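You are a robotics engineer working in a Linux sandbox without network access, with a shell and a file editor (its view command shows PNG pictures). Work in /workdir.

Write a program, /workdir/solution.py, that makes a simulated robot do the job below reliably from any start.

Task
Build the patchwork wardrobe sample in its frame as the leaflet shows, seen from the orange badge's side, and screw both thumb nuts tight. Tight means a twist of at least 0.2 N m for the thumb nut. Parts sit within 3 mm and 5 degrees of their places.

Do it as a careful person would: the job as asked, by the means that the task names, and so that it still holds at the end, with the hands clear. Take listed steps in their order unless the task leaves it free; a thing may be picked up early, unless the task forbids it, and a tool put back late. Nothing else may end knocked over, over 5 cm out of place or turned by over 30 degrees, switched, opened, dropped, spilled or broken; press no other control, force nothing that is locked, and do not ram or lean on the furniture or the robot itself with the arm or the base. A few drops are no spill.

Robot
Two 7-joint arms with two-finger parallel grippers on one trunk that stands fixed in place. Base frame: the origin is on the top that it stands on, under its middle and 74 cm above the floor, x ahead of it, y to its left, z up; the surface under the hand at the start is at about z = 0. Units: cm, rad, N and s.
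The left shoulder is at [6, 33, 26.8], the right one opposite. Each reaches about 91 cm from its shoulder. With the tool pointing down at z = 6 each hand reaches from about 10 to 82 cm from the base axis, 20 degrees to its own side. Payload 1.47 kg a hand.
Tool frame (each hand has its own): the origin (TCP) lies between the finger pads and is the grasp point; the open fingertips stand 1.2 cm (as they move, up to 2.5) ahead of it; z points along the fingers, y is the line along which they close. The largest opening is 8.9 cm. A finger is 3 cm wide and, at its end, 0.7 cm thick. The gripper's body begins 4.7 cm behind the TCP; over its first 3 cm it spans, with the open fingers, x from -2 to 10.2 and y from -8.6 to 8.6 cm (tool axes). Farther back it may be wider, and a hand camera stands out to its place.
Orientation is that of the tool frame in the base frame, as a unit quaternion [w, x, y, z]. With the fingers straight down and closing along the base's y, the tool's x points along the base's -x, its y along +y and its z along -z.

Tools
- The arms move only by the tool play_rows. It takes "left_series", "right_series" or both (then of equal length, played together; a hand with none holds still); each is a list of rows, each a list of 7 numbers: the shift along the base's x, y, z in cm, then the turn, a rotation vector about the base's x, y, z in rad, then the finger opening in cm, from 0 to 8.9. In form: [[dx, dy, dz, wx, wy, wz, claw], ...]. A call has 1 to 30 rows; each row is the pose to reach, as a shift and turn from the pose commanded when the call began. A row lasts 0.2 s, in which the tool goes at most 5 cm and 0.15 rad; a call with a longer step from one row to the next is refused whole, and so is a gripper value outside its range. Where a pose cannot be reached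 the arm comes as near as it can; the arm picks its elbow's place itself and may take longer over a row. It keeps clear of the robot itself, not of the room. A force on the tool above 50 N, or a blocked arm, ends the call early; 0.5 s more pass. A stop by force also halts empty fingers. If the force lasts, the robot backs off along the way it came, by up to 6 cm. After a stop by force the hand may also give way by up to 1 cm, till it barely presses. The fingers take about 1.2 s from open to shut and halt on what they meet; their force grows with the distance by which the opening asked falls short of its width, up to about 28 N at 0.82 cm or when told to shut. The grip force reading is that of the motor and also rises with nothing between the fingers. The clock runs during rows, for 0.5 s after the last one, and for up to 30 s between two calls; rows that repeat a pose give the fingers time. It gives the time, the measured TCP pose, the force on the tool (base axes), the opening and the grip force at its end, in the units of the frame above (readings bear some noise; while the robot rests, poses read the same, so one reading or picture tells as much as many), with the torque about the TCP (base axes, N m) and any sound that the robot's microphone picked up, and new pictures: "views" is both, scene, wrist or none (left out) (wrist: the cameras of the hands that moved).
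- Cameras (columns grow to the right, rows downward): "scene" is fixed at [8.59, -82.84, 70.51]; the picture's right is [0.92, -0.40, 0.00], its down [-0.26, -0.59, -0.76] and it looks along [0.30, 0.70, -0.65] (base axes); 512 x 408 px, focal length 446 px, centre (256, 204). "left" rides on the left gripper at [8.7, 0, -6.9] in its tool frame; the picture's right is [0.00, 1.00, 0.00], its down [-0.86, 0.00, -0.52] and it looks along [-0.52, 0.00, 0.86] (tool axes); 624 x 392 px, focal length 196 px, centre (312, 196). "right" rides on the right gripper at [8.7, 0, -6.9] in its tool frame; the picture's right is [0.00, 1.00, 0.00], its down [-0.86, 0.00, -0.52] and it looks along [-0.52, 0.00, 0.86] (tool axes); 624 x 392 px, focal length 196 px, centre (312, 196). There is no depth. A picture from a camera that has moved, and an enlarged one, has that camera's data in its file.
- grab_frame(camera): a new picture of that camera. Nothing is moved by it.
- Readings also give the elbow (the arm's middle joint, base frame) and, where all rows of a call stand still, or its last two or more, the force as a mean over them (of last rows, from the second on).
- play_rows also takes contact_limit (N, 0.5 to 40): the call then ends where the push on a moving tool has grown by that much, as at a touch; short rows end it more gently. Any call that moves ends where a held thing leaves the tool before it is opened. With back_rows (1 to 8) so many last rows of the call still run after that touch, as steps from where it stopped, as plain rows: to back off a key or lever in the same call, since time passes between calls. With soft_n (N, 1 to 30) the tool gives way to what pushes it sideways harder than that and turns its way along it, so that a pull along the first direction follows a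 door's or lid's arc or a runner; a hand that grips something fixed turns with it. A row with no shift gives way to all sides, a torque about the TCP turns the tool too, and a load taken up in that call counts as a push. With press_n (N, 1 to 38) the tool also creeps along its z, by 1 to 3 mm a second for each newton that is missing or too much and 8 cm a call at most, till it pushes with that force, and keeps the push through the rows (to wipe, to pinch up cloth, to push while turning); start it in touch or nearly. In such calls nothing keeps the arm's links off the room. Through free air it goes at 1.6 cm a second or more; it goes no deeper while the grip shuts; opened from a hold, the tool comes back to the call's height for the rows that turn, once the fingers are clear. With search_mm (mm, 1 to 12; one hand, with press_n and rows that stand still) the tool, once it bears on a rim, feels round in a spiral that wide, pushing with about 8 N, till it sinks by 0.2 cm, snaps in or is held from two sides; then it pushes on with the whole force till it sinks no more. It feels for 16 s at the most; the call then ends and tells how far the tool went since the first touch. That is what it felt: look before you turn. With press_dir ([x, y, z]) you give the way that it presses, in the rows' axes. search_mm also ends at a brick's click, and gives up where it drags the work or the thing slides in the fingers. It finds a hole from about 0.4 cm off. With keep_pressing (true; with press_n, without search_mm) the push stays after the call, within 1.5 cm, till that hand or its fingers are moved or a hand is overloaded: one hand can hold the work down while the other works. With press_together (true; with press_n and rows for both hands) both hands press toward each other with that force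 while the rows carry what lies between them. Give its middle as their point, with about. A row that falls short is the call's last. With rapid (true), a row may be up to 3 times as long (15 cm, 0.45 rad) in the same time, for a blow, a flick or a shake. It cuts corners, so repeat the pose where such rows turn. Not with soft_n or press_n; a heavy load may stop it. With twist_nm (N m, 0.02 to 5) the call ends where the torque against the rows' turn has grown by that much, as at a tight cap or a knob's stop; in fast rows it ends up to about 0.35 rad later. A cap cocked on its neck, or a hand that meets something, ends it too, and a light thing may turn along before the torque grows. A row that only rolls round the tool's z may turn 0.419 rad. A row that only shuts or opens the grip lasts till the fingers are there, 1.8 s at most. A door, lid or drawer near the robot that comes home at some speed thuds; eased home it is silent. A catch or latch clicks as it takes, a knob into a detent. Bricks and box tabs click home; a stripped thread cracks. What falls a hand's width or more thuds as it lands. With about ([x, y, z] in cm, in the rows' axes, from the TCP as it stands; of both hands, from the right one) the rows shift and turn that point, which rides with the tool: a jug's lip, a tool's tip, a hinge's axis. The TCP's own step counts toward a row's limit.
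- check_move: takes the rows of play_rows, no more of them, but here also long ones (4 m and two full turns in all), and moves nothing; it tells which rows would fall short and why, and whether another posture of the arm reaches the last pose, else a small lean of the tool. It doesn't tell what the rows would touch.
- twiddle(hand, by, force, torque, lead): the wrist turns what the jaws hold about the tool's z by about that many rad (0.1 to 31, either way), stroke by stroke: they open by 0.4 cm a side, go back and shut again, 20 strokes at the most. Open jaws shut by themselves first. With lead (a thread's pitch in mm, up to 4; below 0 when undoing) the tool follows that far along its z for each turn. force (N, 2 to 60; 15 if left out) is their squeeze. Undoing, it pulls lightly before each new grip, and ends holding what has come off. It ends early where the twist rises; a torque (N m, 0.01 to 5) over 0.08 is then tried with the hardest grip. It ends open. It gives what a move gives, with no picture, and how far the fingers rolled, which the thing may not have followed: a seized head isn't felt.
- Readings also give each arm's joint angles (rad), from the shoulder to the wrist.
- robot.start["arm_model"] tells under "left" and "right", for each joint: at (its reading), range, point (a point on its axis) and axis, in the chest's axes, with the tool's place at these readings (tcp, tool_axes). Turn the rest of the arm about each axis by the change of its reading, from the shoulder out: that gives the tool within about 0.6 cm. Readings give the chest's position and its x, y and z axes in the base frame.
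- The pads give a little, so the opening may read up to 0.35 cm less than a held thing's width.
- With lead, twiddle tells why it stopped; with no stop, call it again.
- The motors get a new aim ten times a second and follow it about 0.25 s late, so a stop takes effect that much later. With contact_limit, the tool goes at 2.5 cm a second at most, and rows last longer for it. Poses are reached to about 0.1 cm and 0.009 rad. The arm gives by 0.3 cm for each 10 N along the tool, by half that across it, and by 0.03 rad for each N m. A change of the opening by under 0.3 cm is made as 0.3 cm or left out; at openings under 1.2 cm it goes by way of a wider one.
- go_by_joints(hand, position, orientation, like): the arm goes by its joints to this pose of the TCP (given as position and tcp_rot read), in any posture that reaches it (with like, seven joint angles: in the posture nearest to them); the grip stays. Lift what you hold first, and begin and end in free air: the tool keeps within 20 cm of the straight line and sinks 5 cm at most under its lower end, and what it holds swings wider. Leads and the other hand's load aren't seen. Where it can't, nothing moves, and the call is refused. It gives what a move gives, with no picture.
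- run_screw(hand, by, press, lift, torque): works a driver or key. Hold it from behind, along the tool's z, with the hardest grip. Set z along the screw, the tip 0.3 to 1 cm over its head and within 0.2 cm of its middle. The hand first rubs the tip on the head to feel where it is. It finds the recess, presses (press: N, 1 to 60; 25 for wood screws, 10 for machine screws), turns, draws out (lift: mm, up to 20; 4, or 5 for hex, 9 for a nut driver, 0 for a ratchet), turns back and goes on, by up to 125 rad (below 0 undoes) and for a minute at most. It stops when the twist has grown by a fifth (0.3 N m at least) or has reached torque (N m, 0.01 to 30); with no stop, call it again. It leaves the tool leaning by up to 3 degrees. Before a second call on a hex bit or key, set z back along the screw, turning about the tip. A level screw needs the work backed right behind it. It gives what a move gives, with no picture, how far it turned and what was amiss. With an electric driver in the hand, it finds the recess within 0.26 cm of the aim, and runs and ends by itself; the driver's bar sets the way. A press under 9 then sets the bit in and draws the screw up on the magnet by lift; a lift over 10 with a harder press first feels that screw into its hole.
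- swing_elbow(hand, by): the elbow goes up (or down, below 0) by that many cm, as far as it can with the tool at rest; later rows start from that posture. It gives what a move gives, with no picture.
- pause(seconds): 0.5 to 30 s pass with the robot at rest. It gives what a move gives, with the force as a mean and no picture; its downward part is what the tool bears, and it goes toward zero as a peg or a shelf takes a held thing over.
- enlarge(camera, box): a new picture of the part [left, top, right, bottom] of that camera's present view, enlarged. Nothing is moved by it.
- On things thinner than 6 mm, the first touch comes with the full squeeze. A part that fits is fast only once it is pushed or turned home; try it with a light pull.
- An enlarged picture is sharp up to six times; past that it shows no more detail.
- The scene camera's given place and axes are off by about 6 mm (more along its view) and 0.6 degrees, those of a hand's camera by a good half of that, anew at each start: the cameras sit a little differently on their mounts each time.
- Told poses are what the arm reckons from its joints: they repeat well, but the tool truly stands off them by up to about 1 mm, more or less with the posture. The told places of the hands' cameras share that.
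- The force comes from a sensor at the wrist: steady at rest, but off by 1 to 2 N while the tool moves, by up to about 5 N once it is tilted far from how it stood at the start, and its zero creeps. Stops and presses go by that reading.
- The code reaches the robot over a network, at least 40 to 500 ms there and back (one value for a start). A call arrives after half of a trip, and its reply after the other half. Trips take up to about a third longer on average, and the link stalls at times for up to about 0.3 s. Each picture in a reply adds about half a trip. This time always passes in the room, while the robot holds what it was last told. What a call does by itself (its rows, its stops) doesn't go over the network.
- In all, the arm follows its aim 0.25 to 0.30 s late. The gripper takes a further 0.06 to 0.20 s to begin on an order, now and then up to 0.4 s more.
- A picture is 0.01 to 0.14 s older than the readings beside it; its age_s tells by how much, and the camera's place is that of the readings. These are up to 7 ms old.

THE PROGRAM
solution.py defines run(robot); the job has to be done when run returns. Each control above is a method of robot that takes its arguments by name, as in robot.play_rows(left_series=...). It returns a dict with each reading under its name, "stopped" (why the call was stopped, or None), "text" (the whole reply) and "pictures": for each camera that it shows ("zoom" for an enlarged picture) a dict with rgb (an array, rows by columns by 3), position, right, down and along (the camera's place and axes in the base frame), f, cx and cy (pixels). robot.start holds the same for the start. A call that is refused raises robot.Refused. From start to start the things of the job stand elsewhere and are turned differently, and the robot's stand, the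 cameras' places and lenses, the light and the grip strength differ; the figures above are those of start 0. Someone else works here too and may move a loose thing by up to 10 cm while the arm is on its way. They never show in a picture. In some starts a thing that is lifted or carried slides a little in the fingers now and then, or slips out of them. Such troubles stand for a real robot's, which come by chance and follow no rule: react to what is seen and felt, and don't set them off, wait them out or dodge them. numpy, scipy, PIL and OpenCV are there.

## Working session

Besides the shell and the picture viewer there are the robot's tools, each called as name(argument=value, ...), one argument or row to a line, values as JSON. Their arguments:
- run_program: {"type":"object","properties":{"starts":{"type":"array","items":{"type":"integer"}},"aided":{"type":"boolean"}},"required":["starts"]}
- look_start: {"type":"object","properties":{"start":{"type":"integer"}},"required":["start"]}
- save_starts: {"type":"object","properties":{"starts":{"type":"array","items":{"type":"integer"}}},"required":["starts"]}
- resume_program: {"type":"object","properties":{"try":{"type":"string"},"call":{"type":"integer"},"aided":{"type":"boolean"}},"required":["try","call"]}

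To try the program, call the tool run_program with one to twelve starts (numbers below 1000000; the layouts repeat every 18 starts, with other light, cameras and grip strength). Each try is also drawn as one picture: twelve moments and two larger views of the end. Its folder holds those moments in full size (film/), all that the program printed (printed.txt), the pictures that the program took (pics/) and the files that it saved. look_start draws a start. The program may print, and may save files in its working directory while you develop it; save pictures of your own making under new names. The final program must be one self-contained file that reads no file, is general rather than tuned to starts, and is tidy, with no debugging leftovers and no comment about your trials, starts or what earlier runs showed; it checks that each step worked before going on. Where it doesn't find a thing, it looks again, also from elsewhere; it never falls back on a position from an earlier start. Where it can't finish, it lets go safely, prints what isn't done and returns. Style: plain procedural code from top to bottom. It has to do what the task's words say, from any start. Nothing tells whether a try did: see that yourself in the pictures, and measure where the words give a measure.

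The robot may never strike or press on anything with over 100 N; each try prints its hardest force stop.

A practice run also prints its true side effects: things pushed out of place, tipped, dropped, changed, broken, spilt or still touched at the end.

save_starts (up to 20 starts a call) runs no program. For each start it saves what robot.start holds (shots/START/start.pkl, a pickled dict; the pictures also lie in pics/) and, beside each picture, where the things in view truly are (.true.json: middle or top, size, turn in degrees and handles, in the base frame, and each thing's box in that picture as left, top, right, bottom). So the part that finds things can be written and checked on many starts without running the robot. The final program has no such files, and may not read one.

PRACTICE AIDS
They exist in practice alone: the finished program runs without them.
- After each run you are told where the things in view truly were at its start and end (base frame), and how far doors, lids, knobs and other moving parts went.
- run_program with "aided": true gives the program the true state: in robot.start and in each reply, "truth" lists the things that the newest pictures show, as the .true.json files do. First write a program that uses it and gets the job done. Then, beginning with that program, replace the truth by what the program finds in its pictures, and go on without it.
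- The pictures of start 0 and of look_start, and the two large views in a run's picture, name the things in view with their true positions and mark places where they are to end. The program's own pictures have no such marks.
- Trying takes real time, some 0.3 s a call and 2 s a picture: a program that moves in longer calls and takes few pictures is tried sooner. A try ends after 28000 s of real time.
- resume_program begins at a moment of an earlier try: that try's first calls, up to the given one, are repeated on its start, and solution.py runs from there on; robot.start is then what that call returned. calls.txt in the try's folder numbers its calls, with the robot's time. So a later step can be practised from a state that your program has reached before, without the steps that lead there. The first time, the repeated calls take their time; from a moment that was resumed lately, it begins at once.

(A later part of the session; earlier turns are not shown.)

```bash
cd /workdir; cat src/g_plan.py src/z_rack.py src/y_drill.py
```

```text
# ---------------------------------------------------------------- planning

FINGERTIP = 2.49    # ahead of the TCP, with the fingers nearly shut
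HOVER = 9.0
GRIP_DEPTH = {"stile": 3.6, "strip": 0.95, "rail": 1.08, "nut": 1.15, **dict.fromkeys(PANELS, 1.2)}


def fingertip(gap):
    """How far the fingertips stand ahead of the TCP; they swing back as they open."""
    return np.sqrt(5.5 ** 2 - (max(gap, 1.0) / 2 - 0.9) ** 2) - 3.0


def grip_on(kind, offset=None, lean=0.0, twist=0.0, face=np.eye(3), shallow=0.0):
    """How to take a part over one of its faces, with the tool's pose in the part's axes as it comes and once it holds.

    Bars are taken off their middle, so that the camera clears the stiles. The closing jaws undo a twist.
    """
    offset = 1.2 * (kind in BARS) if offset is None else offset
    _, width, height = np.abs(SIZE[kind] @ face)
    top = height / 2 * face[:, 2] - SIZE[kind][2] / 2 * UP, face
    depth = min(GRIP_DEPTH[kind], height - 0.2 - 1.5 * abs(np.sin(lean))) - shallow
    tip, axes = np.array([offset, 0, -depth]), turn([0, lean, 0]) @ pointing_down(0)
    return dict(width=width, opening=width + (2.2 if kind == "stile" else 1.4) + 3.3 * abs(twist) - 1.5 * shallow,
                coming=compose(top, backed((tip, turn(twist * UP) @ axes), fingertip(width))),
                holding=compose(top, backed((tip, axes), fingertip(width))), by_top=face[2, 2] > 0.9,
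                depth=GRIP_DEPTH[kind], cost=2 * abs(lean) + 4 * abs(twist) + 0.1 * abs(offset) + 8 * shallow)


def in_frame(hand, point, angle=0.0):
    """A pose given in the frame's own axes, as this hand reckons it."""
    middle, yaw = state["frame"][hand]
    return placed(np.array(point, float), middle, yaw), turn((yaw + angle) * UP)


def frame_box(half_depth, half_length, height=STUD_TOP, y=0.0):
    return in_frame("right", [0, y, height])[0], state["frame"]["right"][1], half_depth, half_length


def box_round(kind, pose):
    """The upright box round a part: (middle of its top, angle, half length, half width)."""
    spans = pose[1][:2] * SIZE[kind]
    angle = np.arctan2(*spans[::-1, np.linalg.norm(spans, axis=0).argmax()])
    corners = placed(corners_of(kind, pose), 0, -angle)
    low, high = corners.min(0), corners.max(0)
    top = placed(np.r_[(low + high)[:2] / 2, high[2] + (kind == "stile")], 0, angle)
    return top, angle, *(high - low)[:2] / 2


def filled_up_to(bay):
    return SILL + sum(SIZE[kind][2] for kind, _, where in state["done"] if kind in BARS and where == bay)


def obstacles(*without):
    """Upright boxes for all that stands on the table, but for these parts."""
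    stiles = [side for kind, _, side in state["done"] if kind == "stile"]
    closed = ("rail", "metal", 0) in state["done"]
    boxes = [frame_box(4.5, 20.0, PLATE_TOP), frame_box(1.2, 19.0, POST_TOP + SIZE["rail"][2] if closed else SILL)]
    boxes += [frame_box(0.5, 5.5, filled_up_to(bay), bay * BAY_PITCH) for bay in (-1, 0, 1)]
    boxes += [frame_box(1.0, 1.0, STUD_TOP + 0.5, y * BAY_PITCH / 2) for y in (-3, 3, *stiles)]
    boxes += [(SHOULDER[hand] + 3 * UP, angle, 4.5, 2.6) for hand in HANDS for angle in np.arange(3) * np.pi / 3]
    boxes += [(11 * UP, 0.0, 4.5, 4.5), (60 * UP, 0.0, 2.5, 2.5), *state["easel"], *state["racks"]]
    boxes += [(np.array([state["far edge"] + 11.5, 0, 90]), 0.0, 10.0, 150.0)]
    boxes += [(np.r_[position[:2], 3.5], 0.0, 3.0, 3.0) for position, _ in state["empty stands"]]
    parts = [part for part in state["parts"] if all(part is not other for other in without)]
    return boxes + [box_round(part["kind"], part["pose"]) for part in parts]


def clearance(points, boxes):
    """The least distance from points to upright boxes."""
    least = np.inf
    for top, angle, *half in boxes:
        local = (points[points[:, 2] < top[2] + 4] - top) @ turn(angle * UP)
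        beyond = np.c_[np.abs(local[:, :2]) - half, local[:, 2]]
        distance = np.linalg.norm(np.maximum(beyond, 0), axis=1) + np.minimum(beyond.max(1), 0)
        least = distance.min(initial=least)
    return least


def hand_shape(opening):
    """Points on the fingers, the gripper, the camera and the wrist, in the tool's axes."""
    rises, tip = np.arange(0, 7.3, 1.2), fingertip(opening - 1.4)
    widths = opening / 2 + np.minimum(0.7 + 0.45 * rises, 4.15)
    layers = [oblong(-1.5, 1.5, -width, width, tip - rise, 1.6) for rise, width in zip(rises, widths)]
    layers += [oblong(-x, x, -5.2, 5.2, z, 1.8) for x, z in ((2, -4.7), (2.5, -7), (3.75, -9.5), (3.75, -12))]
    layers += [oblong(2, 10.4, -2.2, 2.2, z, 1.8) for z in (-4.7, -7, -9)]
    layers += [ring(0, 0, z, 4.4) for z in np.arange(-14.5, -30, -2.5)]
    return np.concatenate(layers)[:, 0]


def part_shape(kind):
    """Points on a part's sides, in its own axes."""
    length, width, height = SIZE[kind]
    levels = np.linspace(-height, 0, int(height / 2) + 2)
    return np.concatenate([oblong(-length / 2, length / 2, -width / 2, width / 2, z, 1.5)[:, 0] for z in levels])


def arm_underside(hand, pose):
    """Points along the underside of the forearm and the wrist, with the elbow up."""
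    elbow, wrist = elbow_when_up(hand, pose), wrist_centre(hand, *pose)
    line = strokes([(elbow + wrist) / 2, wrist, backed(pose, 24.7)[0]], 2.0)[:, 0]
    shell = np.concatenate([lattice([(-2, 2), (-2, 2), [-4.8]]), ring(0, 0, -2, 5.8)[:, 0]])
    return (line[:, None] + shell).reshape(-1, 3)


def room_along(hand, poses, shape, boxes):
    """How near the arm, with this shape at its end, comes to the boxes on its way through the poses."""
    points = [np.concatenate([posed(shape, pose), arm_underside(hand, pose)]) for pose in poses]
    return clearance(np.concatenate(points), boxes)


def cost_to_reach(hand, pose, opening, boxes):
    """A price for bringing the open hand to a pose on the table; infinite where it cannot be done."""
    if pose[1][2, 2] > -0.5 or not (in_reach(hand, *pose) and in_reach(hand, *backed(pose, HOVER))):
        return np.inf
    hover, shape = backed(pose, HOVER), hand_shape(opening)
    room = room_along(hand, [pose], shape, boxes) if posed(shape, pose)[:, 2].min() > 0.05 else 0
    if room > 0.15:
        way = straight([pose, hover], 3.0) + swing(hand, way_up(hand, hover, 33.0))[::2]
        room = min(room, room_along(hand, way, shape, boxes))
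    return 1 / min(room, 3.0) + strain(hand, pose) if room > 0.15 else np.inf


def strain(hand, pose):
    """A price for working very near or very far."""
    return ((np.linalg.norm(wrist_centre(hand, *pose) - SHOULDER[hand]) - 39) / 25) ** 4


def pose_of(part, turned):
    return part["pose"][0], part["pose"][1] @ turn(turned * UP)


def pick_pose(way):
    return compose(pose_of(way["part"], way["turned"]), way["coming"])


def cost_of_failures(hand, pose):
    """A price for trying again what went wrong before."""
    same = [np.linalg.norm(pose[0] - position) < 1.5 and np.linalg.norm(pose[1] - axes) < 0.3
            for failed, (position, axes) in state["failed"] if failed == hand]
    return 0.3 * bool(same) + (0, 4, np.inf)[min(sum(same), 2)]


def ways_to_take(part, grips):
    """All ways in which a part can be picked up, the best first; none if it lies low and has defeated two grips."""
    if part.get("failed grips", 0) > 1 and (part["rest"] == "fallen" or part["kind"] == "nut"):
        return []
    boxes, ways = obstacles(part), []
    for hand in HANDS:
        for turned in np.arange(0, 6.2, np.pi / 4 if part["kind"] == "nut" else np.pi):
            for grip in grips:
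                way = dict(grip, hand=hand, part=part, turned=turned)
                pick = pick_pose(way)
                way["cost"] += cost_to_reach(hand, pick, grip["opening"], boxes) + cost_of_failures(hand, pick)
                ways.append(way)
    return sorted((way for way in ways if way["cost"] < np.inf), key=lambda way: way["cost"])


def seats(hand, step):
    """The poses that a step's part may take in the frame; in a side bay, the camera keeps away from the post."""
    kind, _, bay = step
    if kind == "stile":
        return [in_frame(hand, [0, bay * BAY_PITCH / 2, STILE_TOP], angle) for angle in (0, np.pi)]
    if kind == "rail":
        return [in_frame(hand, [0, 0, POST_TOP + SIZE[kind][2]], side * np.pi / 2) for side in (-1, 1)]
    if kind == "nut":
        top = [0, 1.5 * BAY_PITCH * bay, STUD_TOP + 0.85]
        return [in_frame(hand, top, polar(hand, in_frame(hand, top)[0])[1])]
    top = [0, bay * BAY_PITCH, filled_up_to(bay) + SIZE[kind][2]]
    return [in_frame(hand, top, side * np.pi / 2) for side in (-1, 1) if side != bay]


def before_seat(way, seat):
    """The tool's poses on the last of the way to a seat: well clear of the frame, then just beside it."""
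    hand, kind = way["hand"], way["part"]["kind"]
    height = STILE_TOP + 7 if kind == "stile" else STUD_TOP + SIZE[kind][2] + (3.0 if kind == "nut" else 2.0)
    position, axes = compose((np.r_[seat[0][:2], height], seat[1]), way["holding"])
    front = -heading(state["frame"][hand][1])
    axes = turn(-0.3 * np.sign(wrist_roll(hand, position, axes)) * (kind == "stile") * UP) @ axes
    turned = turn(-0.3 * np.sign(wrist_roll(hand, position, axes)) * (kind != "rail") * UP) @ axes
    for distance in (10.0, 6.5, -5.0):
        clear = position + distance * front, turned
        if in_reach(hand, *clear) and strain(hand, clear) < 0.6:
            break
    return [clear, (position + 3.0 * front, axes)]


def carrying_height(way):
    """How high the tool goes so that the part clears the easel."""
    corners = corners_of(way["part"]["kind"], inverse(way["holding"]))
    return EASEL_TOP + 1.5 + corners[:, 2].max()


def way_to_seat(way, seat):
    poses = before_seat(way, seat)
    return route(way["hand"], backed(pick_pose(way), HOVER), poses[0], carrying_height(way)) + poses[1:]


def cost_to_carry(way, seat):
    """A price for carrying a part, taken in this way, to a seat."""
    hand, part, poses = way["hand"], way["part"], way_to_seat(way, seat)
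    ends = before_seat(way, seat) + [compose(seat, way["holding"])]
    if not all(in_reach(hand, *pose) for pose in ends):
        return np.inf
    room = room_along(hand, poses, posed(part_shape(part["kind"]), inverse(way["holding"])), obstacles(part))
    twist = abs(wrist_roll(hand, *poses[0]) - wrist_roll(hand, *poses[-1]))
    return 0.5 / min(room, 1.5) + 0.03 * twist + strain(hand, poses[-1]) if room > 0.3 else np.inf


def twists_for(part):
    """How far the jaws may come askew: a bar on the open table turns with them."""
    return (0, 0.3, -0.3) if part["rest"] == "table" and part["kind"] in BARS else (0,)


def direct_plans(step, part):
    """All ways to take a part straight to its seat."""
    plans = [dict(way, cost=way["cost"] + cost_to_carry(way, seat), step=step, seat=seat, then=set_in)
             for way in ways_to_take(part, [grip_on(step[0], twist=twist) for twist in twists_for(part)])
             for seat in seats(way["hand"], step)]
    return [plan for plan in plans if plan["cost"] < np.inf]


def free_poses(part, axes):
    """Poses with these axes, turned to any side, in which a part rests on open table; the handiest first."""
    boxes, shape = obstacles(part), part_shape(part["kind"]) @ axes.T
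    middle = np.r_[shape.mean(0)[:2], shape[:, 2].min()]
    for spot in sorted(state["free spots"], key=lambda spot: max(abs(polar(hand, spot)[0] - 42) for hand in HANDS)):
        for angle in np.arange(4) * np.pi / 4:
            points = placed(shape - middle, spot, angle)
            if open_table(points).min() > 1.5 and clearance(points, boxes) > 3.5:
                yield placed(-middle, spot, angle), turn(angle * UP) @ axes


def handy_poses(part, step):
    """Free poses from which an upright part can go straight to its seat."""
    return (pose for pose in free_poses(part, np.eye(3))
            if any(plan["cost"] < 2 for plan in direct_plans(step, dict(part, pose=pose, rest="table"))))


def places_to_put(way, poses):
    """Those of the poses, or the same turned half round, in which a part taken in this way can be set down."""
    hand, boxes, shape = way["hand"], obstacles(way["part"]), posed(hand_shape(way["opening"]), way["holding"])
    for position, axes in poses:
        middle = corners_of(way["part"]["kind"], (position, axes)).mean(0) * [1, 1, 0]
        for pose in ((position, axes), (placed(position - middle, middle, np.pi), turn(np.pi * UP) @ axes)):
            pose = shifted(pose, max(0.1 - posed(shape, pose)[:, 2].min(), 0) * UP)
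            tool = compose(pose, way["holding"])
            if cost_of_failures(hand, tool) < 4 and cost_to_reach(hand, tool, way["opening"], boxes) < 1.5:
                yield pose


def can_take(way, *further):
    """Parks the other hand and asks the robot whether this one gets to a part and on through further poses."""
    hand, pick = way["hand"], pick_pose(way)
    park(OTHER[hand])
    there = route(hand, state["aim"][hand], backed(pick, HOVER), 33.0)
    return can_follow(hand, there + [pick]) and (not further or can_follow(hand, there + list(further)))


def parts_for(step):
    return [part for part in state["parts"] if (part["kind"], part["colour"]) == step[:2]]


def plan_direct(steps):
    """The best plan for any of these steps, or None."""
    plans = [plan for step in steps for part in parts_for(step) for plan in direct_plans(step, part)]
    for plan in sorted(plans, key=lambda plan: plan["cost"]):
        if can_take(plan, *way_to_seat(plan, plan["seat"])):
            return plan
    return None


def plan_detour(step, part):
    """A plan to move an upright part that cannot go straight to its seat to a handier spot, or None."""
    if step[0] == "stile" or part["pose"][1][2, 2] < 0.8:
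        return None
    grips = [grip_on(step[0], offset, lean, twist) for offset in ((1.2, -3.5, 3.5) if step[0] in BARS else (0,))
             for lean in (0, 0.35, -0.35, 0.6, -0.6, 0.85, -0.85) for twist in twists_for(part)]
    ways = ways_to_take(part, grips)
    poses = list(islice(handy_poses(part, step), 20)) if ways else []
    for way in ways:
        if any(places_to_put(way, poses)) and can_take(way):
            return dict(way, step=step, then=put_down)
    return None


# ---- DEV drill: drops onto the racks
RNG, _set_in, COUNT = None, set_in, Counter()
ALL = [s for steps in LEAFLET for s in steps]
LEAFLET = [LEAFLET[0], LEAFLET[1], STRIPS[:1], LEAFLET[3], LEAFLET[7][:1]]


def steps_left():
    left = list(ALL)
    for step in state["done"]:
        left.remove(step)
    return left


def set_in(plan):
    global RNG
    RNG = RNG or np.random.default_rng(int(robot.start["pictures"]["scene"]["rgb"].sum()))
    n, kind, hand = len(state["done"]), plan["step"][0], plan["hand"]
    if n > 4 and COUNT[n] < {"strip": 2, "nut": 3}.get(kind, 1):
        racks = sorted(state["racks"], key=lambda r: sum(clearance(p["pose"][0][None] * [1, 1, 0], [r]) < 0 for p in state["parts"]))
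        for rack in racks:
            for _ in range(6):
                p = placed(RNG.uniform(-1, 1, 3) * [3, rack[3] - 2, 0], rack[0], rack[1])
                p[2] = SIZE[kind][2] + 2 + (RNG.uniform(10, 20) if kind != "nut" else RNG.uniform(9, 14))
                pose = p, pointing_down(polar(hand, p)[1] + RNG.uniform(-2, 2))
                if in_reach(hand, *pose) and room_along(hand, [pose], hand_shape(3), obstacles()) > 3 and can_carry(pose):
                    carry(pose); set_claw(hand, plan["opening"]); COUNT[n] += 1
                    state.update(tries=0, failed=[], trying=None); print("!INJECT", plan["step"][:2], p.round())
                    raise Trouble("injected")
    if kind == "nut":
        print("left: drill done"); raise SystemExit
    _set_in(plan)
# ---- DEV drill: injected drops
RNG, _as_rows, _play, _set_in, _pick_up, FIRED, ARMED, COUNT = None, as_rows, play, set_in, pick_up, [], [], Counter()
MODE = "MODE_X"
LEAFLET, TIMES = {"stile": (LEAFLET[:1], 2), "rail": ([LEAFLET[6]], 4), "nut": ([LEAFLET[7][:1], LEAFLET[7][1:]], 4),
                  "bars": (LEAFLET[:5], 1), "big": ([LEAFLET[0], LEAFLET[6], LEAFLET[7]], 1)}[MODE][0] + [], \
                 {"stile": 2, "rail": 4, "nut": 4, "bars": 1, "big": 1}[MODE]
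ALL = [s for steps in [[("stile", "metal", 1), ("stile", "metal", -1)],
           [("tall", "dark", 1), ("medium", "red", 0), ("medium", "white", -1)], STRIPS,
           [("medium", "brown", 1), ("tall", "white", 0), ("low", "brown", -1)], STRIPS,
           [("low", "white", 1), ("low", "dark", 0), ("tall", "red", -1)],
           [("rail", "metal", 0)], [("nut", "black", 1), ("nut", "black", -1)]] for s in steps]


def steps_left():
    left = list(ALL)
    for step in state["done"]:
        left.remove(step)
    return left


def _due(plan):
    return COUNT[len(state["done"])] < TIMES and not (MODE == "bars" and plan["step"][0] == "stile")


def as_rows(hand, poses):
    rows = _as_rows(hand, poses)
    if ARMED and "play" in [f.name for f in traceback.extract_stack()] and state["held"] and len(rows) > 4:
        ARMED.clear(); COUNT[len(state["done"])] += 1; state["tries"] = 0; state["failed"] = []; state["trying"] = None
        k = int(RNG.integers(1, len(rows) - 2)); rows = rows[:k + 3]
        for row in rows[k:]: row[6] = state["held"]["width"] + 1.5
        FIRED.append(f"!INJECT {state['held']['part']['kind']} {poses[k][0].round()}")
    return rows


def play(hand, poses, **options):
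    for first in range(0, len(poses), 30):
        stopped = _play(hand, poses[first:first + 30], **options)
        if FIRED: print(FIRED.pop()); raise Trouble("injected")
        if stopped: return stopped


def pick_up(plan):
    global RNG
    RNG = RNG or np.random.default_rng(int(robot.start["pictures"]["scene"]["rgb"].sum()))
    ARMED[:] = [1] * (plan["then"].__name__ == "set_in" and _due(plan) and RNG.random() < 0.3)
    _pick_up(plan)


def set_in(plan):
    if _due(plan):
        ARMED[:] = [1]
        carry(before_seat(plan, plan["seat"])[0])
    elif MODE in ("rail", "nut"):
        print("left: drill done"); raise SystemExit
    _set_in(plan)
```

```bash
cd /workdir; ls runs | tail -8; grep -v -E "CANNOT|ELBOW|like" runs/049_start202/dev.txt | awk '/nut/{f=1} f' | cut -c1-190 | sed -n 1,110p
```

```text
048_start515
048_start516
048_start517
048_start518
049_start193
049_start196
049_start200
049_start202
[97] SURVEY missing [] [('stile', 0.39), ('medium', 0.35), ('nut', 0.34)]
[99] PLAN ('stile', 'metal', -1) right [ 47.8 -48.9  19.4] 0.7 set_in 133.5
[102] PART stile [ 0.15  0.03  0.   -0.01] [1.   1.   0.32 0.41] stand
[104] PART stile [-0.02  0.03  0.01  0.  ] [0.91 0.91 0.41 0.5 ] stand
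[106]   down 0.03 [ 0.04 -0.01] [0.0, 0.0, 0.5] None
[107]   gap 1.99 2.0
[115] HELD stile [-0.036 -0.048 -0.014 -0.005  0.002  0.001] 0.89 0.99
[116] FRAME [-0.03  0.01] 0.72
[120]   feel 0 0.05 [-0.6, -0.7, 0.5] True
[123] FRAME [-0.06  0.01] 1.0
[126] PLAN ('stile', 'metal', 1) left [33.8 34.6 19.4] 0.8 set_in 196.0
[129] PART stile [-0.18 -0.05  0.01  1.52] [0.38 0.38 1.   1.  ] stand
[131] PLAN ('stile', 'metal', 1) left [33.6 34.6 19.4] 0.8 set_in 204.4
[134] PART stile [-0.06 -0.04  0.01  0.  ] [1.   1.   0.38 0.38] stand
[136] PART stile [-0.02 -0.01  0.03 -0.  ] [0.91 0.91 0.41 0.32] stand
[138]   down -0.03 [ 0.03 -0.  ] [0.1, 0.0, -0.2] None
[139]   gap 1.99 2.0
[147] HELD stile [-0.093  0.096 -0.012  0.006  0.012 -0.001] 0.99 0.99
[148] FRAME [-0.02 -0.03] 0.81
[151]   feel 0 0.02 [-0.2, 0.6, 0.0] True
[154] FRAME [-0.08 -0.02] 1.0
[156] PLAN ('tall', 'dark', 1) left [44.2 23.9  7.4] 0.9 set_in 243.0
[159] PART tall [ 0.01 -0.09 -0.03  0.  ] [0.79 0.79 0.98 0.98] rack
[161] PART tall [-0.04  0.01 -0.02  0.01] [0.51 0.49 0.72 0.7 ] rack
[163]   down 0.03 [ 0.02 -0.01] [0.1, 0.3, 0.1] None
[164]   gap 1.01 1.0
[171] HELD tall [ 0.244 -0.007  0.037  0.006 -0.004  0.004] 0.88 0.98
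[172] FRAME [0.   0.03] 1.0
[175]   level [0.1, 0.2, -0.7] None
[177]   down 0.05 [-0.   -0.04] [-0.4, -0.7, 3.3] None
[181] PLAN ('medium', 'red', 0) left [39.5 23.9  5. ] 1.1 set_in 295.4
[184] PART medium [-0.06  0.   -0.01  0.  ] [0.72 0.77 1.   1.  ] rack
[186] PART medium [ 0.01 -0.02 -0.02 -0.  ] [0.56 0.74 0.86 0.86] rack
[188]   down -0.01 [0.01 0.02] [0.2, 0.4, -0.1] None
[189]   gap 1.01 1.0
[195] HELD medium [ 0.014  0.019  0.061  0.003 -0.01   0.002] 0.91 0.91
[196] FRAME [ 0.   -0.04] 0.94
[199]   level [0.3, 0.1, -0.4] None
[201]   down -0.03 [ 0.01 -0.02] [0.0, 0.1, -0.6] None
[205] SEATED -0.08 1.0
[209] PLAN ('medium', 'white', -1) right [34.8 23.9  5. ] 1.2 set_in 355.9
[213] PART medium [-0.09  0.28  0.02  0.  ] [0.58 0.58 0.74 0.74] rack
[215] PART medium [0.   0.02 0.01 0.01] [0.63 0.63 0.72 0.7 ] rack
[217]   down -0.03 [0.03 0.03] [0.0, -0.7, 0.5] None
[218]   gap 1.01 1.0
[225] HELD medium [ 0.163  0.012  0.009 -0.006 -0.01  -0.003] 0.87 0.97
[226] FRAME [-0.01 -0.04] 1.0
[229]   level [-0.3, -0.8, 0.2] None
[231]   down 0.04 [-0.03  0.03] [0.0, -0.5, 0.0] None
[235] SEATED -0.07 1.0
[238] PLAN ('strip', 'brass', 1) left [29.  -4.4  1.2] 0.8 set_in 424.3
[242] PART strip [-0.11 -0.18 -0.    0.01] [0.88 0.86] table
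[244] PART strip [ 0.   -0.02 -0.01  0.  ] [0.91 0.91] table
[246]   down -0.01 [ 0.02 -0.02] [-0.2, 0.1, -0.4] None
[247]   gap 1.01 1.0
[252] !INJECT ('strip', 'brass') [39. 26. 20.]
[252] Mishap: injected
[324] ! SEARCH strip [41.  23.3  2. ] [-0. -0. -1.] 0.86 0.0
[326] UNWIND left [0.375, -0.155, -0.182, 1.656, -0.028, 1.639, 0.024] None
[329] PLAN ('strip', 'brass', 1) right [24.   4.6  1.2] 0.8 set_in 583.1
[333] PART strip [0.13 0.04 0.01 0.01] [0.93 0.93] table
[335] PART strip [-0.13 -0.88  0.    0.02] [0.14 0.02] table
[335] Mishap: the strip is not where it was seen
[339] UNWIND right [0.923, -0.154, 0.152, 1.655, 0.021, 1.639, -0.019] None
[409] ! SEARCH strip [26.9 -3.5  0.6] [ 0. -0. -1.] 0.91 0.0
[411] UNWIND right [-0.648, -0.239, -0.801, 1.651, -0.171, 1.653, 0.154] None
[414] PLAN ('strip', 'brass', 1) left [26.9 -3.5  1.2] 0.8 set_in 719.9
[418] PART strip [-0.03  0.   -0.04  0.  ] [1. 1.] table
[420] PART strip [-0.   -0.   -0.01 -0.  ] [0.93 0.93] table
[422]   down 0.0 [0.   0.02] [-0.3, 0.3, -0.2] None
[423]   gap 1.01 1.0
[428] !INJECT ('strip', 'brass') [37. 25. 22.]
[428] Mishap: injected
[501] ! SEARCH strip [30.4 23.5  2.1] [-0. -0. -1.] 0.85 0.0
[503] PLAN ('strip', 'brass', 1) left [ 24.  -14.9   1.2] 0.9 set_in 853.2
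[507] PART strip [-0.07 -0.24 -0.02 -0.01] [0.86 0.91] table
[509] PART strip [-0.01 -0.02 -0.    0.  ] [0.95 0.95] table
[511]   down 0.04 [0.01 0.01] [-0.4, 0.4, -0.2] None
[512]   gap 1.01 1.0
[518] HELD strip [-0.005  0.046  0.063  0.    -0.006  0.004] 0.97 0.97
[519] FRAME [-0.01  0.03] 1.0
[522]   level [-0.4, 0.3, -0.7] None
[523]   down -0.04 [-0.    0.02] [-1.4, 1.1, 2.8] None
[529] PLAN ('tall', 'white', 0) right [ 44.8 -34.6   7.4] 1.1 set_in 927.2
[532] PART tall [-0.13 -0.08 -0.01  0.01] [0.58 0.58 0.86 0.86] rack
[534] PART tall [ 0.   -0.14  0.05  0.01] [0.6  0.6  0.77 0.77] rack
[536]   down -0.05 [-0.04 -0.04] [0.9, 0.3, 0.1] None
[537]   gap 1.01 1.0
[543] !INJECT ('tall', 'white') [26. 26. 26.]
[543] Mishap: injected
[550] UNWIND right [0.894, -0.152, 0.154, 1.649, 0.028, 1.644, -0.023] None
[610] UNWIND right [-0.639, -0.241, -0.806, 1.653, -0.176, 1.655, 0.159] None
[613] UNWIND left [-0.644, -0.239, -0.803, 1.653, -0.173, 1.655, 0.155] None
[626] ! SEARCH tall [17.9 27.1  1.5] [-0.02 -0.96  0.27] 0.87 0.1
[628] PLAN ('low', 'brown', -1) left [52.8 21.1  2.8] 1.2 set_in 1081.4
[631] PART low [ 0.05  0.04 -0.03  0.01] [0.98 0.98 0.95 0.95] table
[633] PART low [-0.04 -0.    0.01  0.01] [0.88 0.88 0.84 0.84] table
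[635]   down -0.01 [-0.01  0.  ] [-0.1, 0.2, -0.8] None
[636]   gap 1.01 1.0
[642] HELD low [ 0.002  0.045  0.036  0.002 -0.004  0.001] 0.88 0.98
[643] FRAME [ 0.03 -0.06] 0.97
[646]   level [-0.3, 0.2, -1.0] None
[647]   down -0.04 [ 0.05 -0.03] [-0.7, 1.3, 2.8] None
[653] PLAN ('medium', 'brown', 1) right [ 35.  -33.6   5. ] 1.7 set_in 1146.0
[656] PART medium [ 0.12 -0.07 -0.02  0.01] [0.72 0.72 0.95 0.95] rack
[658] PART medium [-0.02 -0.   -0.02  0.01] [0.65 0.6  0.93 0.93] rack
[660]   down 0.04 [-0.01 -0.04] [0.7, -0.1, -0.2] None
[661]   gap 1.01 1.0
[666] !INJECT ('medium', 'brown') [ 35. -34.  19.]
[666] Mishap: injected
```

```bash
cd /workdir; grep -h -E "SEARCH nut|PLAN \('nut'" runs/038_start*/dev.txt | cut -c1-150 | head -70
```

```text
[100] PLAN ('nut', 'black', 1) left [38.8 43.6  1.6] 0.9 set_in 168.9
[182] ! SEARCH nut [43.1 63.4  0.8] [-0.  0.  1.] 0.77 0.0
[184] PLAN ('nut', 'black', 1) left [43.1 63.4  1.7] 0.7 set_in 299.4
[265] ! SEARCH nut [44.4 66.8  0.8] [-0. -0.  1.] 0.82 0.0
[267] PLAN ('nut', 'black', 1) left [44.4 66.8  1.6] 0.7 set_in 429.6
[349] ! SEARCH nut [44.4 66.8  0.8] [0. 0. 1.] 0.84 0.0
[351] PLAN ('nut', 'black', 1) left [44.4 66.8  1.7] 0.7 set_in 571.4
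[434] ! SEARCH nut [29.7 67.6  0.8] [0. 0. 1.] 0.88 0.0
[436] PLAN ('nut', 'black', 1) left [29.7 67.6  1.7] 0.7 set_in 714.3
[98] PLAN ('nut', 'black', 1) right [22.8 16.6  1.6] 0.7 set_in 120.1
[183] ! SEARCH nut [27.8  8.5  1.9] [ 0.17  0.99 -0.01] 0.78 0.0
[190] PLAN ('nut', 'black', 1) right [ 48.8 -54.2   1.6] 0.9 set_in 272.7
[275] ! SEARCH nut [ 55.  -43.9   0.9] [-0.  0.  1.] 0.86 0.0
[277] !PLAN ('nut', 'black', 1) left [27.8  7.6  1.9] 0.6 lay_down 414.1
[362] ! SEARCH nut [28.3  8.3  2. ] [-0.95  0.3  -0.  ] 0.77 0.0
[366] !PLAN ('nut', 'black', 1) right [28.3  7.5  2. ] 0.5 lay_down 557.5
[455] ! SEARCH nut [16.9  0.3  0.9] [0. 0. 1.] 0.88 0.0
[457] PLAN ('nut', 'black', 1) right [16.9  0.3  1.7] 0.7 set_in 698.0
[540] ! SEARCH nut [45.1 12.7  1.3] [-1.  0.  0.] 0.43 0.0
[554] ! SEARCH nut [43.7 -1.3  0.9] [-0. -0. -1.] 0.46 0.05
[568] ! SEARCH nut [17.   0.2  1.3] [-0.  1.  0.] 0.01 0.0
[581] ! SEARCH nut [43.5 -1.3  1.3] [-1. -0. -0.] 0.84 0.05
[665] ! SEARCH nut [ 52.  -36.5   0.9] [-0.  0.  1.] 0.83 0.0
[670] PLAN ('nut', 'black', 1) right [ 52.  -36.5   1.7] 1.1 set_in 1078.2
[753] ! SEARCH nut [ 51.9 -36.4   0.9] [-0. -0.  1.] 0.87 0.0
[755] PLAN ('nut', 'black', 1) right [ 51.9 -36.4   1.7] 0.8 set_in 1186.2
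[100] PLAN ('nut', 'black', 1) left [30.8 36.9  1.6] 1.2 set_in 139.8
[182] ! SEARCH nut [30.8 37.1  0.8] [ 0.  0. -1.] 0.0 0.1
[199] ! SEARCH nut [  9.2 -12.6  20. ] [-0.18  0.95  0.27] 0.3 0.0
[201] PLAN ('nut', 'black', 1) right [ 23.8 -47.1   1.6] 2.0 set_in 300.6
[287] ! SEARCH nut [ 32.  -38.8   0.9] [ 0. -0. -1.] 0.84 0.0
[288] !PLAN ('nut', 'black', 1) right [ 32.  -38.8   0. ] 1.0 lay_down 427.5
[377] ! SEARCH nut [23.9 28.2  0.8] [0. 0. 1.] 0.85 0.0
[382] PLAN ('nut', 'black', 1) right [23.9 28.2  1.7] 1.2 set_in 604.8
[468] ! SEARCH nut [13.7 22.1  0.8] [-0. -0.  1.] 0.89 0.0
[588] ! SEARCH nut [13.6 22.2  0.8] [-0.  0.  1.] 0.89 0.0
[720] ! SEARCH nut [19.2 16.6  0.8] [ 0. -0.  1.] 0.76 0.0
[723] PLAN ('nut', 'black', 1) right [19.2 16.6  1.6] 1.0 set_in 1122.8
[807] ! SEARCH nut [32.1 21.8  1.2] [ 0. -1. -0.] 0.72 0.0
[809] !PLAN ('nut', 'black', 1) right [31.5 21.3  1.2] 0.5 lay_down 1258.7
[954] ! SEARCH nut [ -6.  -37.4   0.8] [-0.84 -0.41 -0.35] 0.51 0.0
[966] ! SEARCH nut [  3.7 -22.2   1.3] [ 0. -1. -0.] 0.0 0.0
[969] !PLAN ('nut', 'black', 1) left [31.1 21.4  1.2] 1.0 lay_down 1499.1
[1103] ! SEARCH nut [  3.4 -22.2   1.3] [-0. -1. -0.] 0.0 0.0
[1120] ! SEARCH nut [ -6.  -38.3   0.8] [-0.43  0.83 -0.36] 0.5 0.0
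[1137] ! SEARCH nut [  8.8 -12.1  21.2] [ 1.   -0.    0.02] 0.26 0.0
[1138] !PLAN ('nut', 'black', 1) right [31.5 21.3  1.3] 0.6 lay_down 1744.0
[1210] !PLAN ('nut', 'black', 1) right [31.  21.3  1.3] 0.6 lay_down 1849.2
[1345] ! SEARCH nut [  4.4 -24.4   2.3] [ 0.02 -0.04  1.  ] 0.06 0.0
[1354] ! SEARCH nut [ -2.5 -26.9   0.8] [-0. -0. -1.] 0.0 0.0
[1365] ! SEARCH nut [ -6.1 -38.4   0.9] [-0.2   0.92 -0.35] 0.47 0.01
[1379] ! SEARCH nut [50.7 19.   2.1] [-0.96  0.02 -0.27] 0.42 0.0
[1383] !PLAN ('nut', 'black', 1) left [31.2 21.2  1.3] 1.2 lay_down 2121.1
[1520] ! SEARCH nut [  3.4 -22.2   1.3] [ 1. -0.  0.] 0.0 0.0
[1535] ! SEARCH nut [50.6 20.2  1.3] [-1. -0.  0.] 0.42 0.0
[1543] ! SEARCH nut [ -2.6 -27.    1.3] [-0.  1.  0.] 0.0 0.0
[1555] ! SEARCH nut [ -6.  -38.    0.8] [ 0.86  0.37 -0.35] 0.51 0.0
[1556] !PLAN ('nut', 'black', 1) right [31.3 21.2  1.3] 0.9 lay_down 2388.9
[1624] !PLAN ('nut', 'black', 1) left [31.1 21.3  1.3] 1.2 lay_down 2493.6
[1760] ! SEARCH nut [49.6 19.9 -2. ] [ 0.28 -0.94 -0.19] 0.42 0.0
[1772] ! SEARCH nut [ -5.9 -37.6   0.6] [ 0.82 -0.46 -0.35] 0.47 0.0
[1782] ! SEARCH nut [ -2.6 -26.9   1.3] [-1. -0.  0.] 0.0 0.0
[1794] ! SEARCH nut [  3.3 -22.    1.3] [-0. -1.  0.] 0.0 0.0
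[1797] !PLAN ('nut', 'black', 1) left [31.5 21.2  1.3] 1.1 lay_down 2778.8
[1934] ! SEARCH nut [50.7 20.3  1.3] [0. 1. 0.] 0.39 0.0
[1945] ! SEARCH nut [  5.2 -25.1   3.6] [ 0.87 -0.19 -0.46] 0.47 0.0
[1954] ! SEARCH nut [ -2.6 -26.9   0.8] [-0. -0.  1.] 0.0 0.0
[1965] ! SEARCH nut [ -6.  -38.2   0.7] [-0.88 -0.32 -0.34] 0.52 0.0
[1966] !PLAN ('nut', 'black', 1) right [31.5 21.3  1.3] 0.6 lay_down 3034.2
[101] PLAN ('nut', 'black', 1) left [31.8 45.5  1.6] 0.9 set_in 168.4
```

```bash
cd /workdir; grep -v -E "CANNOT|ELBOW|like|UNWIND" runs/049_start202/dev.txt | awk '/PLAN \(.nut/{f=1} f' | cut -c1-170 | sed -n 1,120p
```

```text
[1355] PLAN ('nut', 'black', 1) right [ 34.2 -43.6   1.6] 1.1 set_in 2455.9
[1358] PART nut [-0.13 -0.18  0.01  0.  ] [1. 1.] table
[1360] PART nut [ 0.   -0.02  0.01  0.  ] [1. 1.] table
[1362]   down -0.03 [0.02 0.05] [0.8, -0.3, -1.1] None
[1363]   gap 2.69 2.6
[1368] !INJECT ('nut', 'black') [ 37. -35.  14.]
[1368] Mishap: injected
[1437] ! SEARCH nut [ 42.5 -12.    2.9] [ 0.19 -0.97  0.18] 0.41 0.0
[1453] ! SEARCH nut [14.3 25.9  0.8] [0. 0. 1.] 0.78 0.0
[1467] PLAN ('nut', 'black', 1) right [14.3 25.9  1.7] 2.9 put_down 2636.9
[1471] PART nut [-0.02  0.15 -0.02 -0.  ] [1. 1.] table
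[1473] PART nut [ 0.01 -0.01  0.02  0.  ] [1. 1.] table
[1475]   down 0.01 [-0.03  0.03] [0.7, 0.2, -0.7] None
[1476]   gap 2.69 2.6
[1482]   down 0.02 [0.05 0.1 ] [0.4, -0.2, 0.0] stopped in row 15 (right hand): the force on the tool changed by as mu
[1489] PLAN ('nut', 'black', 1) left [29.  -0.9  1.6] 0.7 set_in 2702.7
[1493] PART nut [-0.02 -0.1   0.   -0.  ] [1. 1.] table
[1495] PART nut [-0.02  0.04  0.01 -0.  ] [1. 1.] table
[1497]   down -0.02 [ 0.02 -0.05] [-0.9, 0.0, -0.5] None
[1498]   gap 2.69 2.6
[1503] !INJECT ('nut', 'black') [ 33. -31.  15.]
[1503] Mishap: injected
[1509] SHORT [55.65 51.41 35.48] [-0.115, 0.183, -0.281, 1.463, 0.061, 1.491, -0.593] []
[1510] Mishap: the left hand did not get to [ 5. 75. 38.]: the arm fell short
[1581] ! SEARCH nut [ 45.9 -21.6   0.8] [ 0.95 -0.14 -0.29] 0.36 0.0
[1596] ! SEARCH nut [29.  -1.   0.8] [ 0.  0. -1.] 0.0 0.0
[1609] ! SEARCH nut [ 30.9 -33.5   1.9] [-1. -0.  0.] 0.53 0.0
[1622] ! SEARCH nut [ 46.7 -20.3   0.7] [-1.   -0.    0.04] 0.35 0.0
[1631] ! SEARCH nut [ 42.1 -14.2   2.4] [-0.   -0.95 -0.31] 0.43 1.0
[1646] ! SEARCH nut [37.4 14.9  0.4] [0.98 0.19 0.03] 0.38 0.0
[1659] ! SEARCH nut [46.  -9.1  0.7] [-1.   -0.    0.03] 0.36 0.0
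[1674] ! SEARCH nut [41.4  5.1  1.8] [-0.97  0.24 -0.  ] 0.5 1.0
[1686] ! SEARCH nut [45.6 -1.7  1.3] [-1.  0.  0.] 0.4 0.0
[1698] ! SEARCH nut [ 46.9 -22.4   1.3] [-1.  0. -0.] 0.25 0.0
[1714] ! SEARCH nut [ 5.6  1.3 -0.6] [ 0.96  0.06 -0.26] 0.41 0.0
[1718] ! DRAG nut right 0.0 [ 30.9 -33.5   5.7] [-0.9 -7.9  0. ] -1.0 []
[1721] PART fallen nut [ 0.44 -0.05  0.01] [-0.   -0.02 -0.  ] 0.38
[1723]   down -0.0 [ 0.05 -0.06] [-0.5, -0.9, -0.7] stopped in row 10 (right hand): the force on the tool changed by as mu
[1724] !  pulled [ 30.12 -41.35   2.45] [-1.1, 3.4, 6.0] None
[1792] ! SEARCH nut [ 46.4 -17.2   0.1] [-0.14 -0.97 -0.17] 0.52 0.0
[1804] ! SEARCH nut [ 31.  -33.8   1.3] [-0.  1. -0.] 0.46 0.0
[1817] ! SEARCH nut [ 46.6 -22.9   0.1] [-0.03  0.99  0.16] 0.43 0.0
[1831] ! SEARCH nut [ 42.7 -16.9   3.9] [-0.99  0.   -0.1 ] 0.6 0.0
[1834] !PLAN ('nut', 'black', 1) right [ 43.5 -16.8   3.8] 3.8 lay_down 3480.3
[1837] PART fallen nut [ 0.19  0.01 -0.01] [-0.  0. -0.] 0.1
[1837] Mishap: the nut is not where it was seen
[1908] ! SEARCH nut [ 46.5 -22.6   0.2] [0.98 0.03 0.19] 0.41 0.0
[1919] ! SEARCH nut [ 42.9 -17.    4.3] [-0.   -0.99 -0.17] 0.57 0.1
[1931] ! SEARCH nut [ 30.  -33.9   1.8] [0.71 0.12 0.69] 0.66 0.0
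[1932] ! DRAG nut right 0.0 [ 30.6 -33.2   5.2] [-0.9 -7.9  0. ] -0.6 []
[1935] PART fallen nut [0.01 0.01 0.01] [0.   0.02 0.02] 0.79
[1937]   down 0.5 [ 0.04 -0.01] [0.4, -1.1, -0.6] stopped in row 6 (right hand): the force on the tool changed by as muc
[1938] !  pulled [ 29.79 -41.06   2.43] [0.0, 4.8, 8.1] None
[2007] ! SEARCH nut [ 45.7 -17.3  -1.6] [ 0.98 -0.14 -0.17] 0.53 0.0
[2019] ! SEARCH nut [ 29.3 -36.    1. ] [ 0.01  0.04 -1.  ] 0.76 0.0
[2020] ! DRAG nut right 0.0 [ 29.3 -35.9   4.3] [-0.9 -7.9  0. ] -0.4 []
[2023] PART fallen nut [0.01 0.   0.02] [ 0.01  0.   -0.  ] 0.76
[2025]   down -0.17 [0.09 0.02] [-2.9, 0.5, 8.3] stopped in row 12 (right hand): the force on the tool changed by as mu
[2026] !  pulled [ 28.61 -43.88   4.14] [0.8, 2.1, 6.5] None
[2095] ! SEARCH nut [ 46.4 -19.7   1.1] [-0.35  0.92  0.18] 0.36 0.0
[2108] ! SEARCH nut [ 28.5 -43.7   0.9] [ 0. -0. -1.] 0.75 0.0
[2109] !PLAN ('nut', 'black', 1) right [ 28.5 -43.7   0.1] 1.3 lay_down 3997.3
[2112] PART fallen nut [0.01 0.02 0.01] [ 0.03 -0.   -0.  ] 0.74
[2114] PART fallen nut [-0.01  0.    0.01] [0.01 0.01 0.  ] 0.69
[2116]   down 0.02 [-0.02 -0.04] [0.1, -1.3, -0.7] None
[2117]   gap 2.63 2.6
[2124]   down 0.1 [-0.01 -0.03] [0.2, -0.6, 0.2] stopped in row 13 (right hand): the force on the tool changed by as mu
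[2197] ! SEARCH nut [ 46.5 -22.2   0.2] [0.38 0.91 0.14] 0.35 0.0
[2209] ! SEARCH nut [29.3  0.4  0.9] [-0.  0. -1.] 0.82 0.0
[2212] !PLAN ('nut', 'black', 1) left [29.3  0.4  0. ] 0.5 lay_down 4208.0
[2216] PART fallen nut [-0.08 -0.14  0.03] [0.02 0.   0.  ] 0.83
[2218] PART fallen nut [-0.04 -0.05  0.05] [0. 0. 0.] 0.76
[2220]   down -0.02 [ 0.02 -0.  ] [-0.8, 0.2, -1.1] None
[2221]   gap 2.69 2.6
[2228]   down 0.19 [0.07 0.06] [-0.9, 0.5, -0.4] stopped in row 13 (left hand): the force on the tool changed by as muc
[2302] ! SEARCH nut [ 46.6 -23.    0.2] [-0.99  0.06  0.14] 0.41 0.0
[2315] ! SEARCH nut [22.9  0.6  0.9] [-0. -0. -1.] 0.79 0.0
[2318] !PLAN ('nut', 'black', 1) left [22.9  0.6  0.1] 0.5 lay_down 4418.9
[2322] PART fallen nut [-0.08 -0.17  0.01] [ 0.03  0.01 -0.  ] 0.83
[2324] PART fallen nut [0.   0.01 0.02] [-0. -0. -0.] 0.57
[2326]   down 0.03 [ 0.01 -0.02] [-1.0, 0.3, -1.5] None
[2327]   gap 2.69 2.6
[2335]   down 0.13 [ 0.01 -0.02] [-1.4, 0.6, -0.7] stopped in row 13 (left hand): the force on the tool changed by as muc
[2411] ! SEARCH nut [ 46.6 -22.6  -0.2] [ 0.93 -0.32 -0.21] 0.43 0.0
[2424] ! SEARCH nut [29.7  0.7  0.9] [ 0.  0. -1.] 0.76 0.0
[2427] !PLAN ('nut', 'black', 1) left [29.7  0.7  0. ] 0.5 lay_down 4630.9
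[2431] PART fallen nut [-0.1  -0.15  0.03] [0.02 0.   0.  ] 0.64
[2433] PART fallen nut [ 0.03 -0.02  0.04] [ 0.01 -0.01 -0.  ] 0.69
[2435]   down 0.01 [0.02 0.02] [-1.1, 0.0, -0.6] None
[2436]   gap 2.6 2.6
[2444]   down 0.05 [ 0.05 -0.02] [-0.9, 0.3, -1.0] stopped in row 15 (left hand): the force on the tool changed by as muc
[2517] ! SEARCH nut [ 46.5 -22.8   0.4] [-0.06  0.99  0.15] 0.38 0.0
[2530] ! SEARCH nut [23.1  0.4  0.9] [-0.04  0.03 -1.  ] 0.78 0.0
[2533] !PLAN ('nut', 'black', 1) left [23.1  0.4  0.1] 0.5 lay_down 4841.3
[2537] PART fallen nut [-0.12 -0.19  0.05] [ 0.01 -0.01 -0.  ] 0.76
[2539] PART fallen nut [-0.02 -0.01  0.05] [ 0.01 -0.03 -0.  ] 0.67
[2541]   down -0.03 [-0.    0.03] [-1.4, 0.2, -1.0] None
[2542]   gap 2.69 2.6
[2550]   down -0.09 [ 0.02 -0.01] [-1.5, 0.0, -0.6] stopped in row 15 (left hand): the force on the tool changed by as muc
[2622] ! SEARCH nut [ 46.6 -23.    0.3] [0.33 0.93 0.15] 0.41 0.0
[2637] ! SEARCH nut [28.7 -0.9  0.1] [-0.01  0.05  1.  ] 0.4 0.0
[2652] ! SEARCH nut [22.9  0.2  0.8] [-0.  0.  1.] 0.0 0.0
[2665] ! SEARCH nut [ 46.4 -19.6   0.3] [0.99 0.   0.17] 0.38 0.0
[2674] ! SEARCH nut [ 41.8 -15.4   2.9] [-1.  0.  0.] 0.28 1.0
[2689] ! SEARCH nut [37.4 14.9  0.6] [-0.2   0.98  0.01] 0.32 0.0
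[2702] ! SEARCH nut [41.5  4.7  1.7] [-0.97  0.23  0.  ] 0.46 1.0
[2712] ! SEARCH nut [ 45.7 -10.9   1.9] [ 0.18  0.94 -0.27] 0.49 0.0
[2723] ! SEARCH nut [43.8 -2.5  2.9] [-0. -1. -0.] 0.29 0.0
[2732] ! SEARCH nut [44.3 15.1  1.1] [ 0.96 -0.16  0.24] 0.4 0.0
[2751] ! SEARCH nut [ 5.5 -0.1 -1.4] [-0.03 -0.98 -0.19] 0.19 0.0
[2763] ! SEARCH nut [37.4 14.9  0.6] [-0.   -1.    0.02] 0.24 0.0
[2766] !PLAN ('nut', 'black', 1) right [ 46.4 -10.9   1.7] 5.9 lay_down 5388.1
[2769] PART fallen nut [-0.24 -0.11 -0.01] [0.   0.01 0.  ] 0.21
[2769] Mishap: the nut is not where it was seen
[2842] ! SEARCH nut [ 46.6 -22.4   0.2] [-0.39 -0.91  0.16] 0.42 0.0
[2857] ! SEARCH nut [28.1 -0.6  1.2] [-0.   -1.    0.06] 0.46 0.0
[2870] ! SEARCH nut [ 46.2 -10.7   3.3] [-1.    0.   -0.06] 0.31 0.0
[2879] ! SEARCH nut [ 41.7 -14.5   1. ] [-0.    0.97 -0.26] 0.39 1.0
[2890] ! SEARCH nut [42.7 13.2  3.5] [-0.01  1.    0.04] 0.41 0.0
[2903] ! SEARCH nut [ 46.6 -19.    0.6] [-0.   -1.    0.03] 0.34 0.0
```

```bash
cd /workdir; cat src/x_dev.py | head -100; cat t28.py; cat mkresume.py
```

```text
# ---- DEV harness
import pickle, copy, traceback
np.set_printoptions(suppress=True, linewidth=200)
LOG, SHOTS, TEXT, BRIEF, HOOK = [], [], [], [], []


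class Counting:
    def __init__(self, r):
        self.r, self.n, self.start, self.Refused = r, 0, r.start, r.Refused

    def __getattr__(self, name):
        def call(**k):
            self.n += 1
            reply = getattr(self.r, name)(**k)
            why = reply.get("stopped") or ""
            if "limit at" in why or "blocked" in why:
                h = k.get("hand") or ("left" if "left_series" in k else "right")
                print("!HIT", [f.name for f in traceback.extract_stack()[-6:-1]][::-1], h, reply[h + "_position"], why[20:80], reply[h + "_elbow"])
            for key, p in (reply.get("pictures") or {}).items():
                p["file"] = f"{self.n:03d}_{key}"
            return reply
        return call


def _slim(x):
    if isinstance(x, dict):
        return {k: _slim(v) for k, v in x.items() if k not in ("rgb", "pictures", "choices", "then")}
    if isinstance(x, (list, tuple)):
        return type(x)(_slim(v) for v in x)
    return x


def _state(full=False):
    return _slim({k: v for k, v in state.items() if full or k not in ("free spots", "bare", "room", "first pictures")})


_print, _run, _zoom, _get_ready = print, run, zoom_pictures, get_ready


def print(*a, end="\n"):
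    line = " ".join(str(x) for x in a)
    TEXT.append(f"[{robot.n}] " + line + end)
    if line != "Mishap: injected" and line.startswith(("Mishap", "left", "Trace", "Not done", "Done", "The ", "!")) or line.startswith("SURVEY missing [("):
        BRIEF.append(f"[{robot.n}] " + line[:1100 if line.startswith("Trace") else 170 if line.startswith("!HIT") else 100])


def zoom_pictures(*a, **k):
    pictures = _zoom(*a, **k)
    SHOTS.append((_slim(pictures), {"reply": _slim(state["reply"])}))
    return pictures


def _logged(f, tag=None, full=False):
    def g(*a):
        entry = dict(tag=tag or f.__name__, args=_slim(a), call=robot.n, state=_state(full))
        if f.__name__ in ("find_parts", "newly_filled", "best_fit"):
            entry["pictures"] = entry["args"][0]
        n = len(SHOTS)
        try:
            return f(*a)
        finally:
            if not full:
                entry["shots"] = SHOTS[n:]
            LOG.append(entry)
    g.__name__ = f.__name__
    return g


measure_part, measure_held, measure_frame, is_seated, hand_over, best_fit = map(_logged, (measure_part, measure_held, measure_frame, is_seated, hand_over, best_fit))
find_parts, newly_filled = _logged(find_parts, None, True), _logged(newly_filled, None, True)
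do_one, find_lost, set_aside = (_logged(f, "step", True) for f in (do_one, find_lost, set_aside))


def get_ready():
    if robot.start["time"] < 1:
        return _get_ready()
    saved = pickle.load(open("/workdir/resume.pkl", "rb"))
    state.update({"tries": 0, "missed": []}, **saved["state"])
    robot.n = saved["call"]
    for hook in HOOK:
        hook()


def run(r):
    try:
        _run(Counting(r))
    except SystemExit:
        pass
    except Exception:
        print("Trace", traceback.format_exc()[-1000:])
    open("dev.txt", "w").write("".join(TEXT))
    _print("\n".join(BRIEF if len(BRIEF) < 50 else BRIEF[:42] + ["..."] + BRIEF[-6:]))
    LOG.sort(key=lambda e: e["call"])
    pickle.dump(LOG, open("log.pkl", "wb"))
# t28.py RUN call... : pictures taken at or after these calls
from ov import *
d,L=getlog(sys.argv[1]); ps=sorted([q for e in L for s,_ in e.get('shots',[]) for q in s],key=lambda p:int(p['file'].split('_')[0]))
ps+= [p for e in L if e['tag']=='best_fit' for p in e['pictures']]
ims=[]
for c in sys.argv[2:]:
    p=min((p for p in ps if int(p['file'].split('_')[0])>=int(c)),key=lambda p:int(p['file'].split('_')[0])); im=withrgb(d,p)['rgb']; cv2.putText(im,p['file'],(3,18),0,.6,(255,255,0),2); ims.append(im)
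mont(ims,min(3,len(ims)),'/tmp/a.png',.7)
# mkresume.py RUN [CALL]
from ov import *
d,L=getlog(sys.argv[1]); S=[e for e in L if e['tag']=='step']
if len(sys.argv)<3: print([e['call'] for e in S])
else:
    e=[e for e in S if e['call']==int(sys.argv[2])][0]; st=e['state']
    if 'path' not in st['first pictures'][0]:
        st['first pictures']=[x for x in L if x['tag']=='find_parts'][0]['pictures']
    st['first pictures']=[withrgb(d,p) for p in st['first pictures']]
    pickle.dump(dict(call=e['call'],state=st),open('/workdir/resume.pkl','wb')); print(len(st['done']),'done')
```

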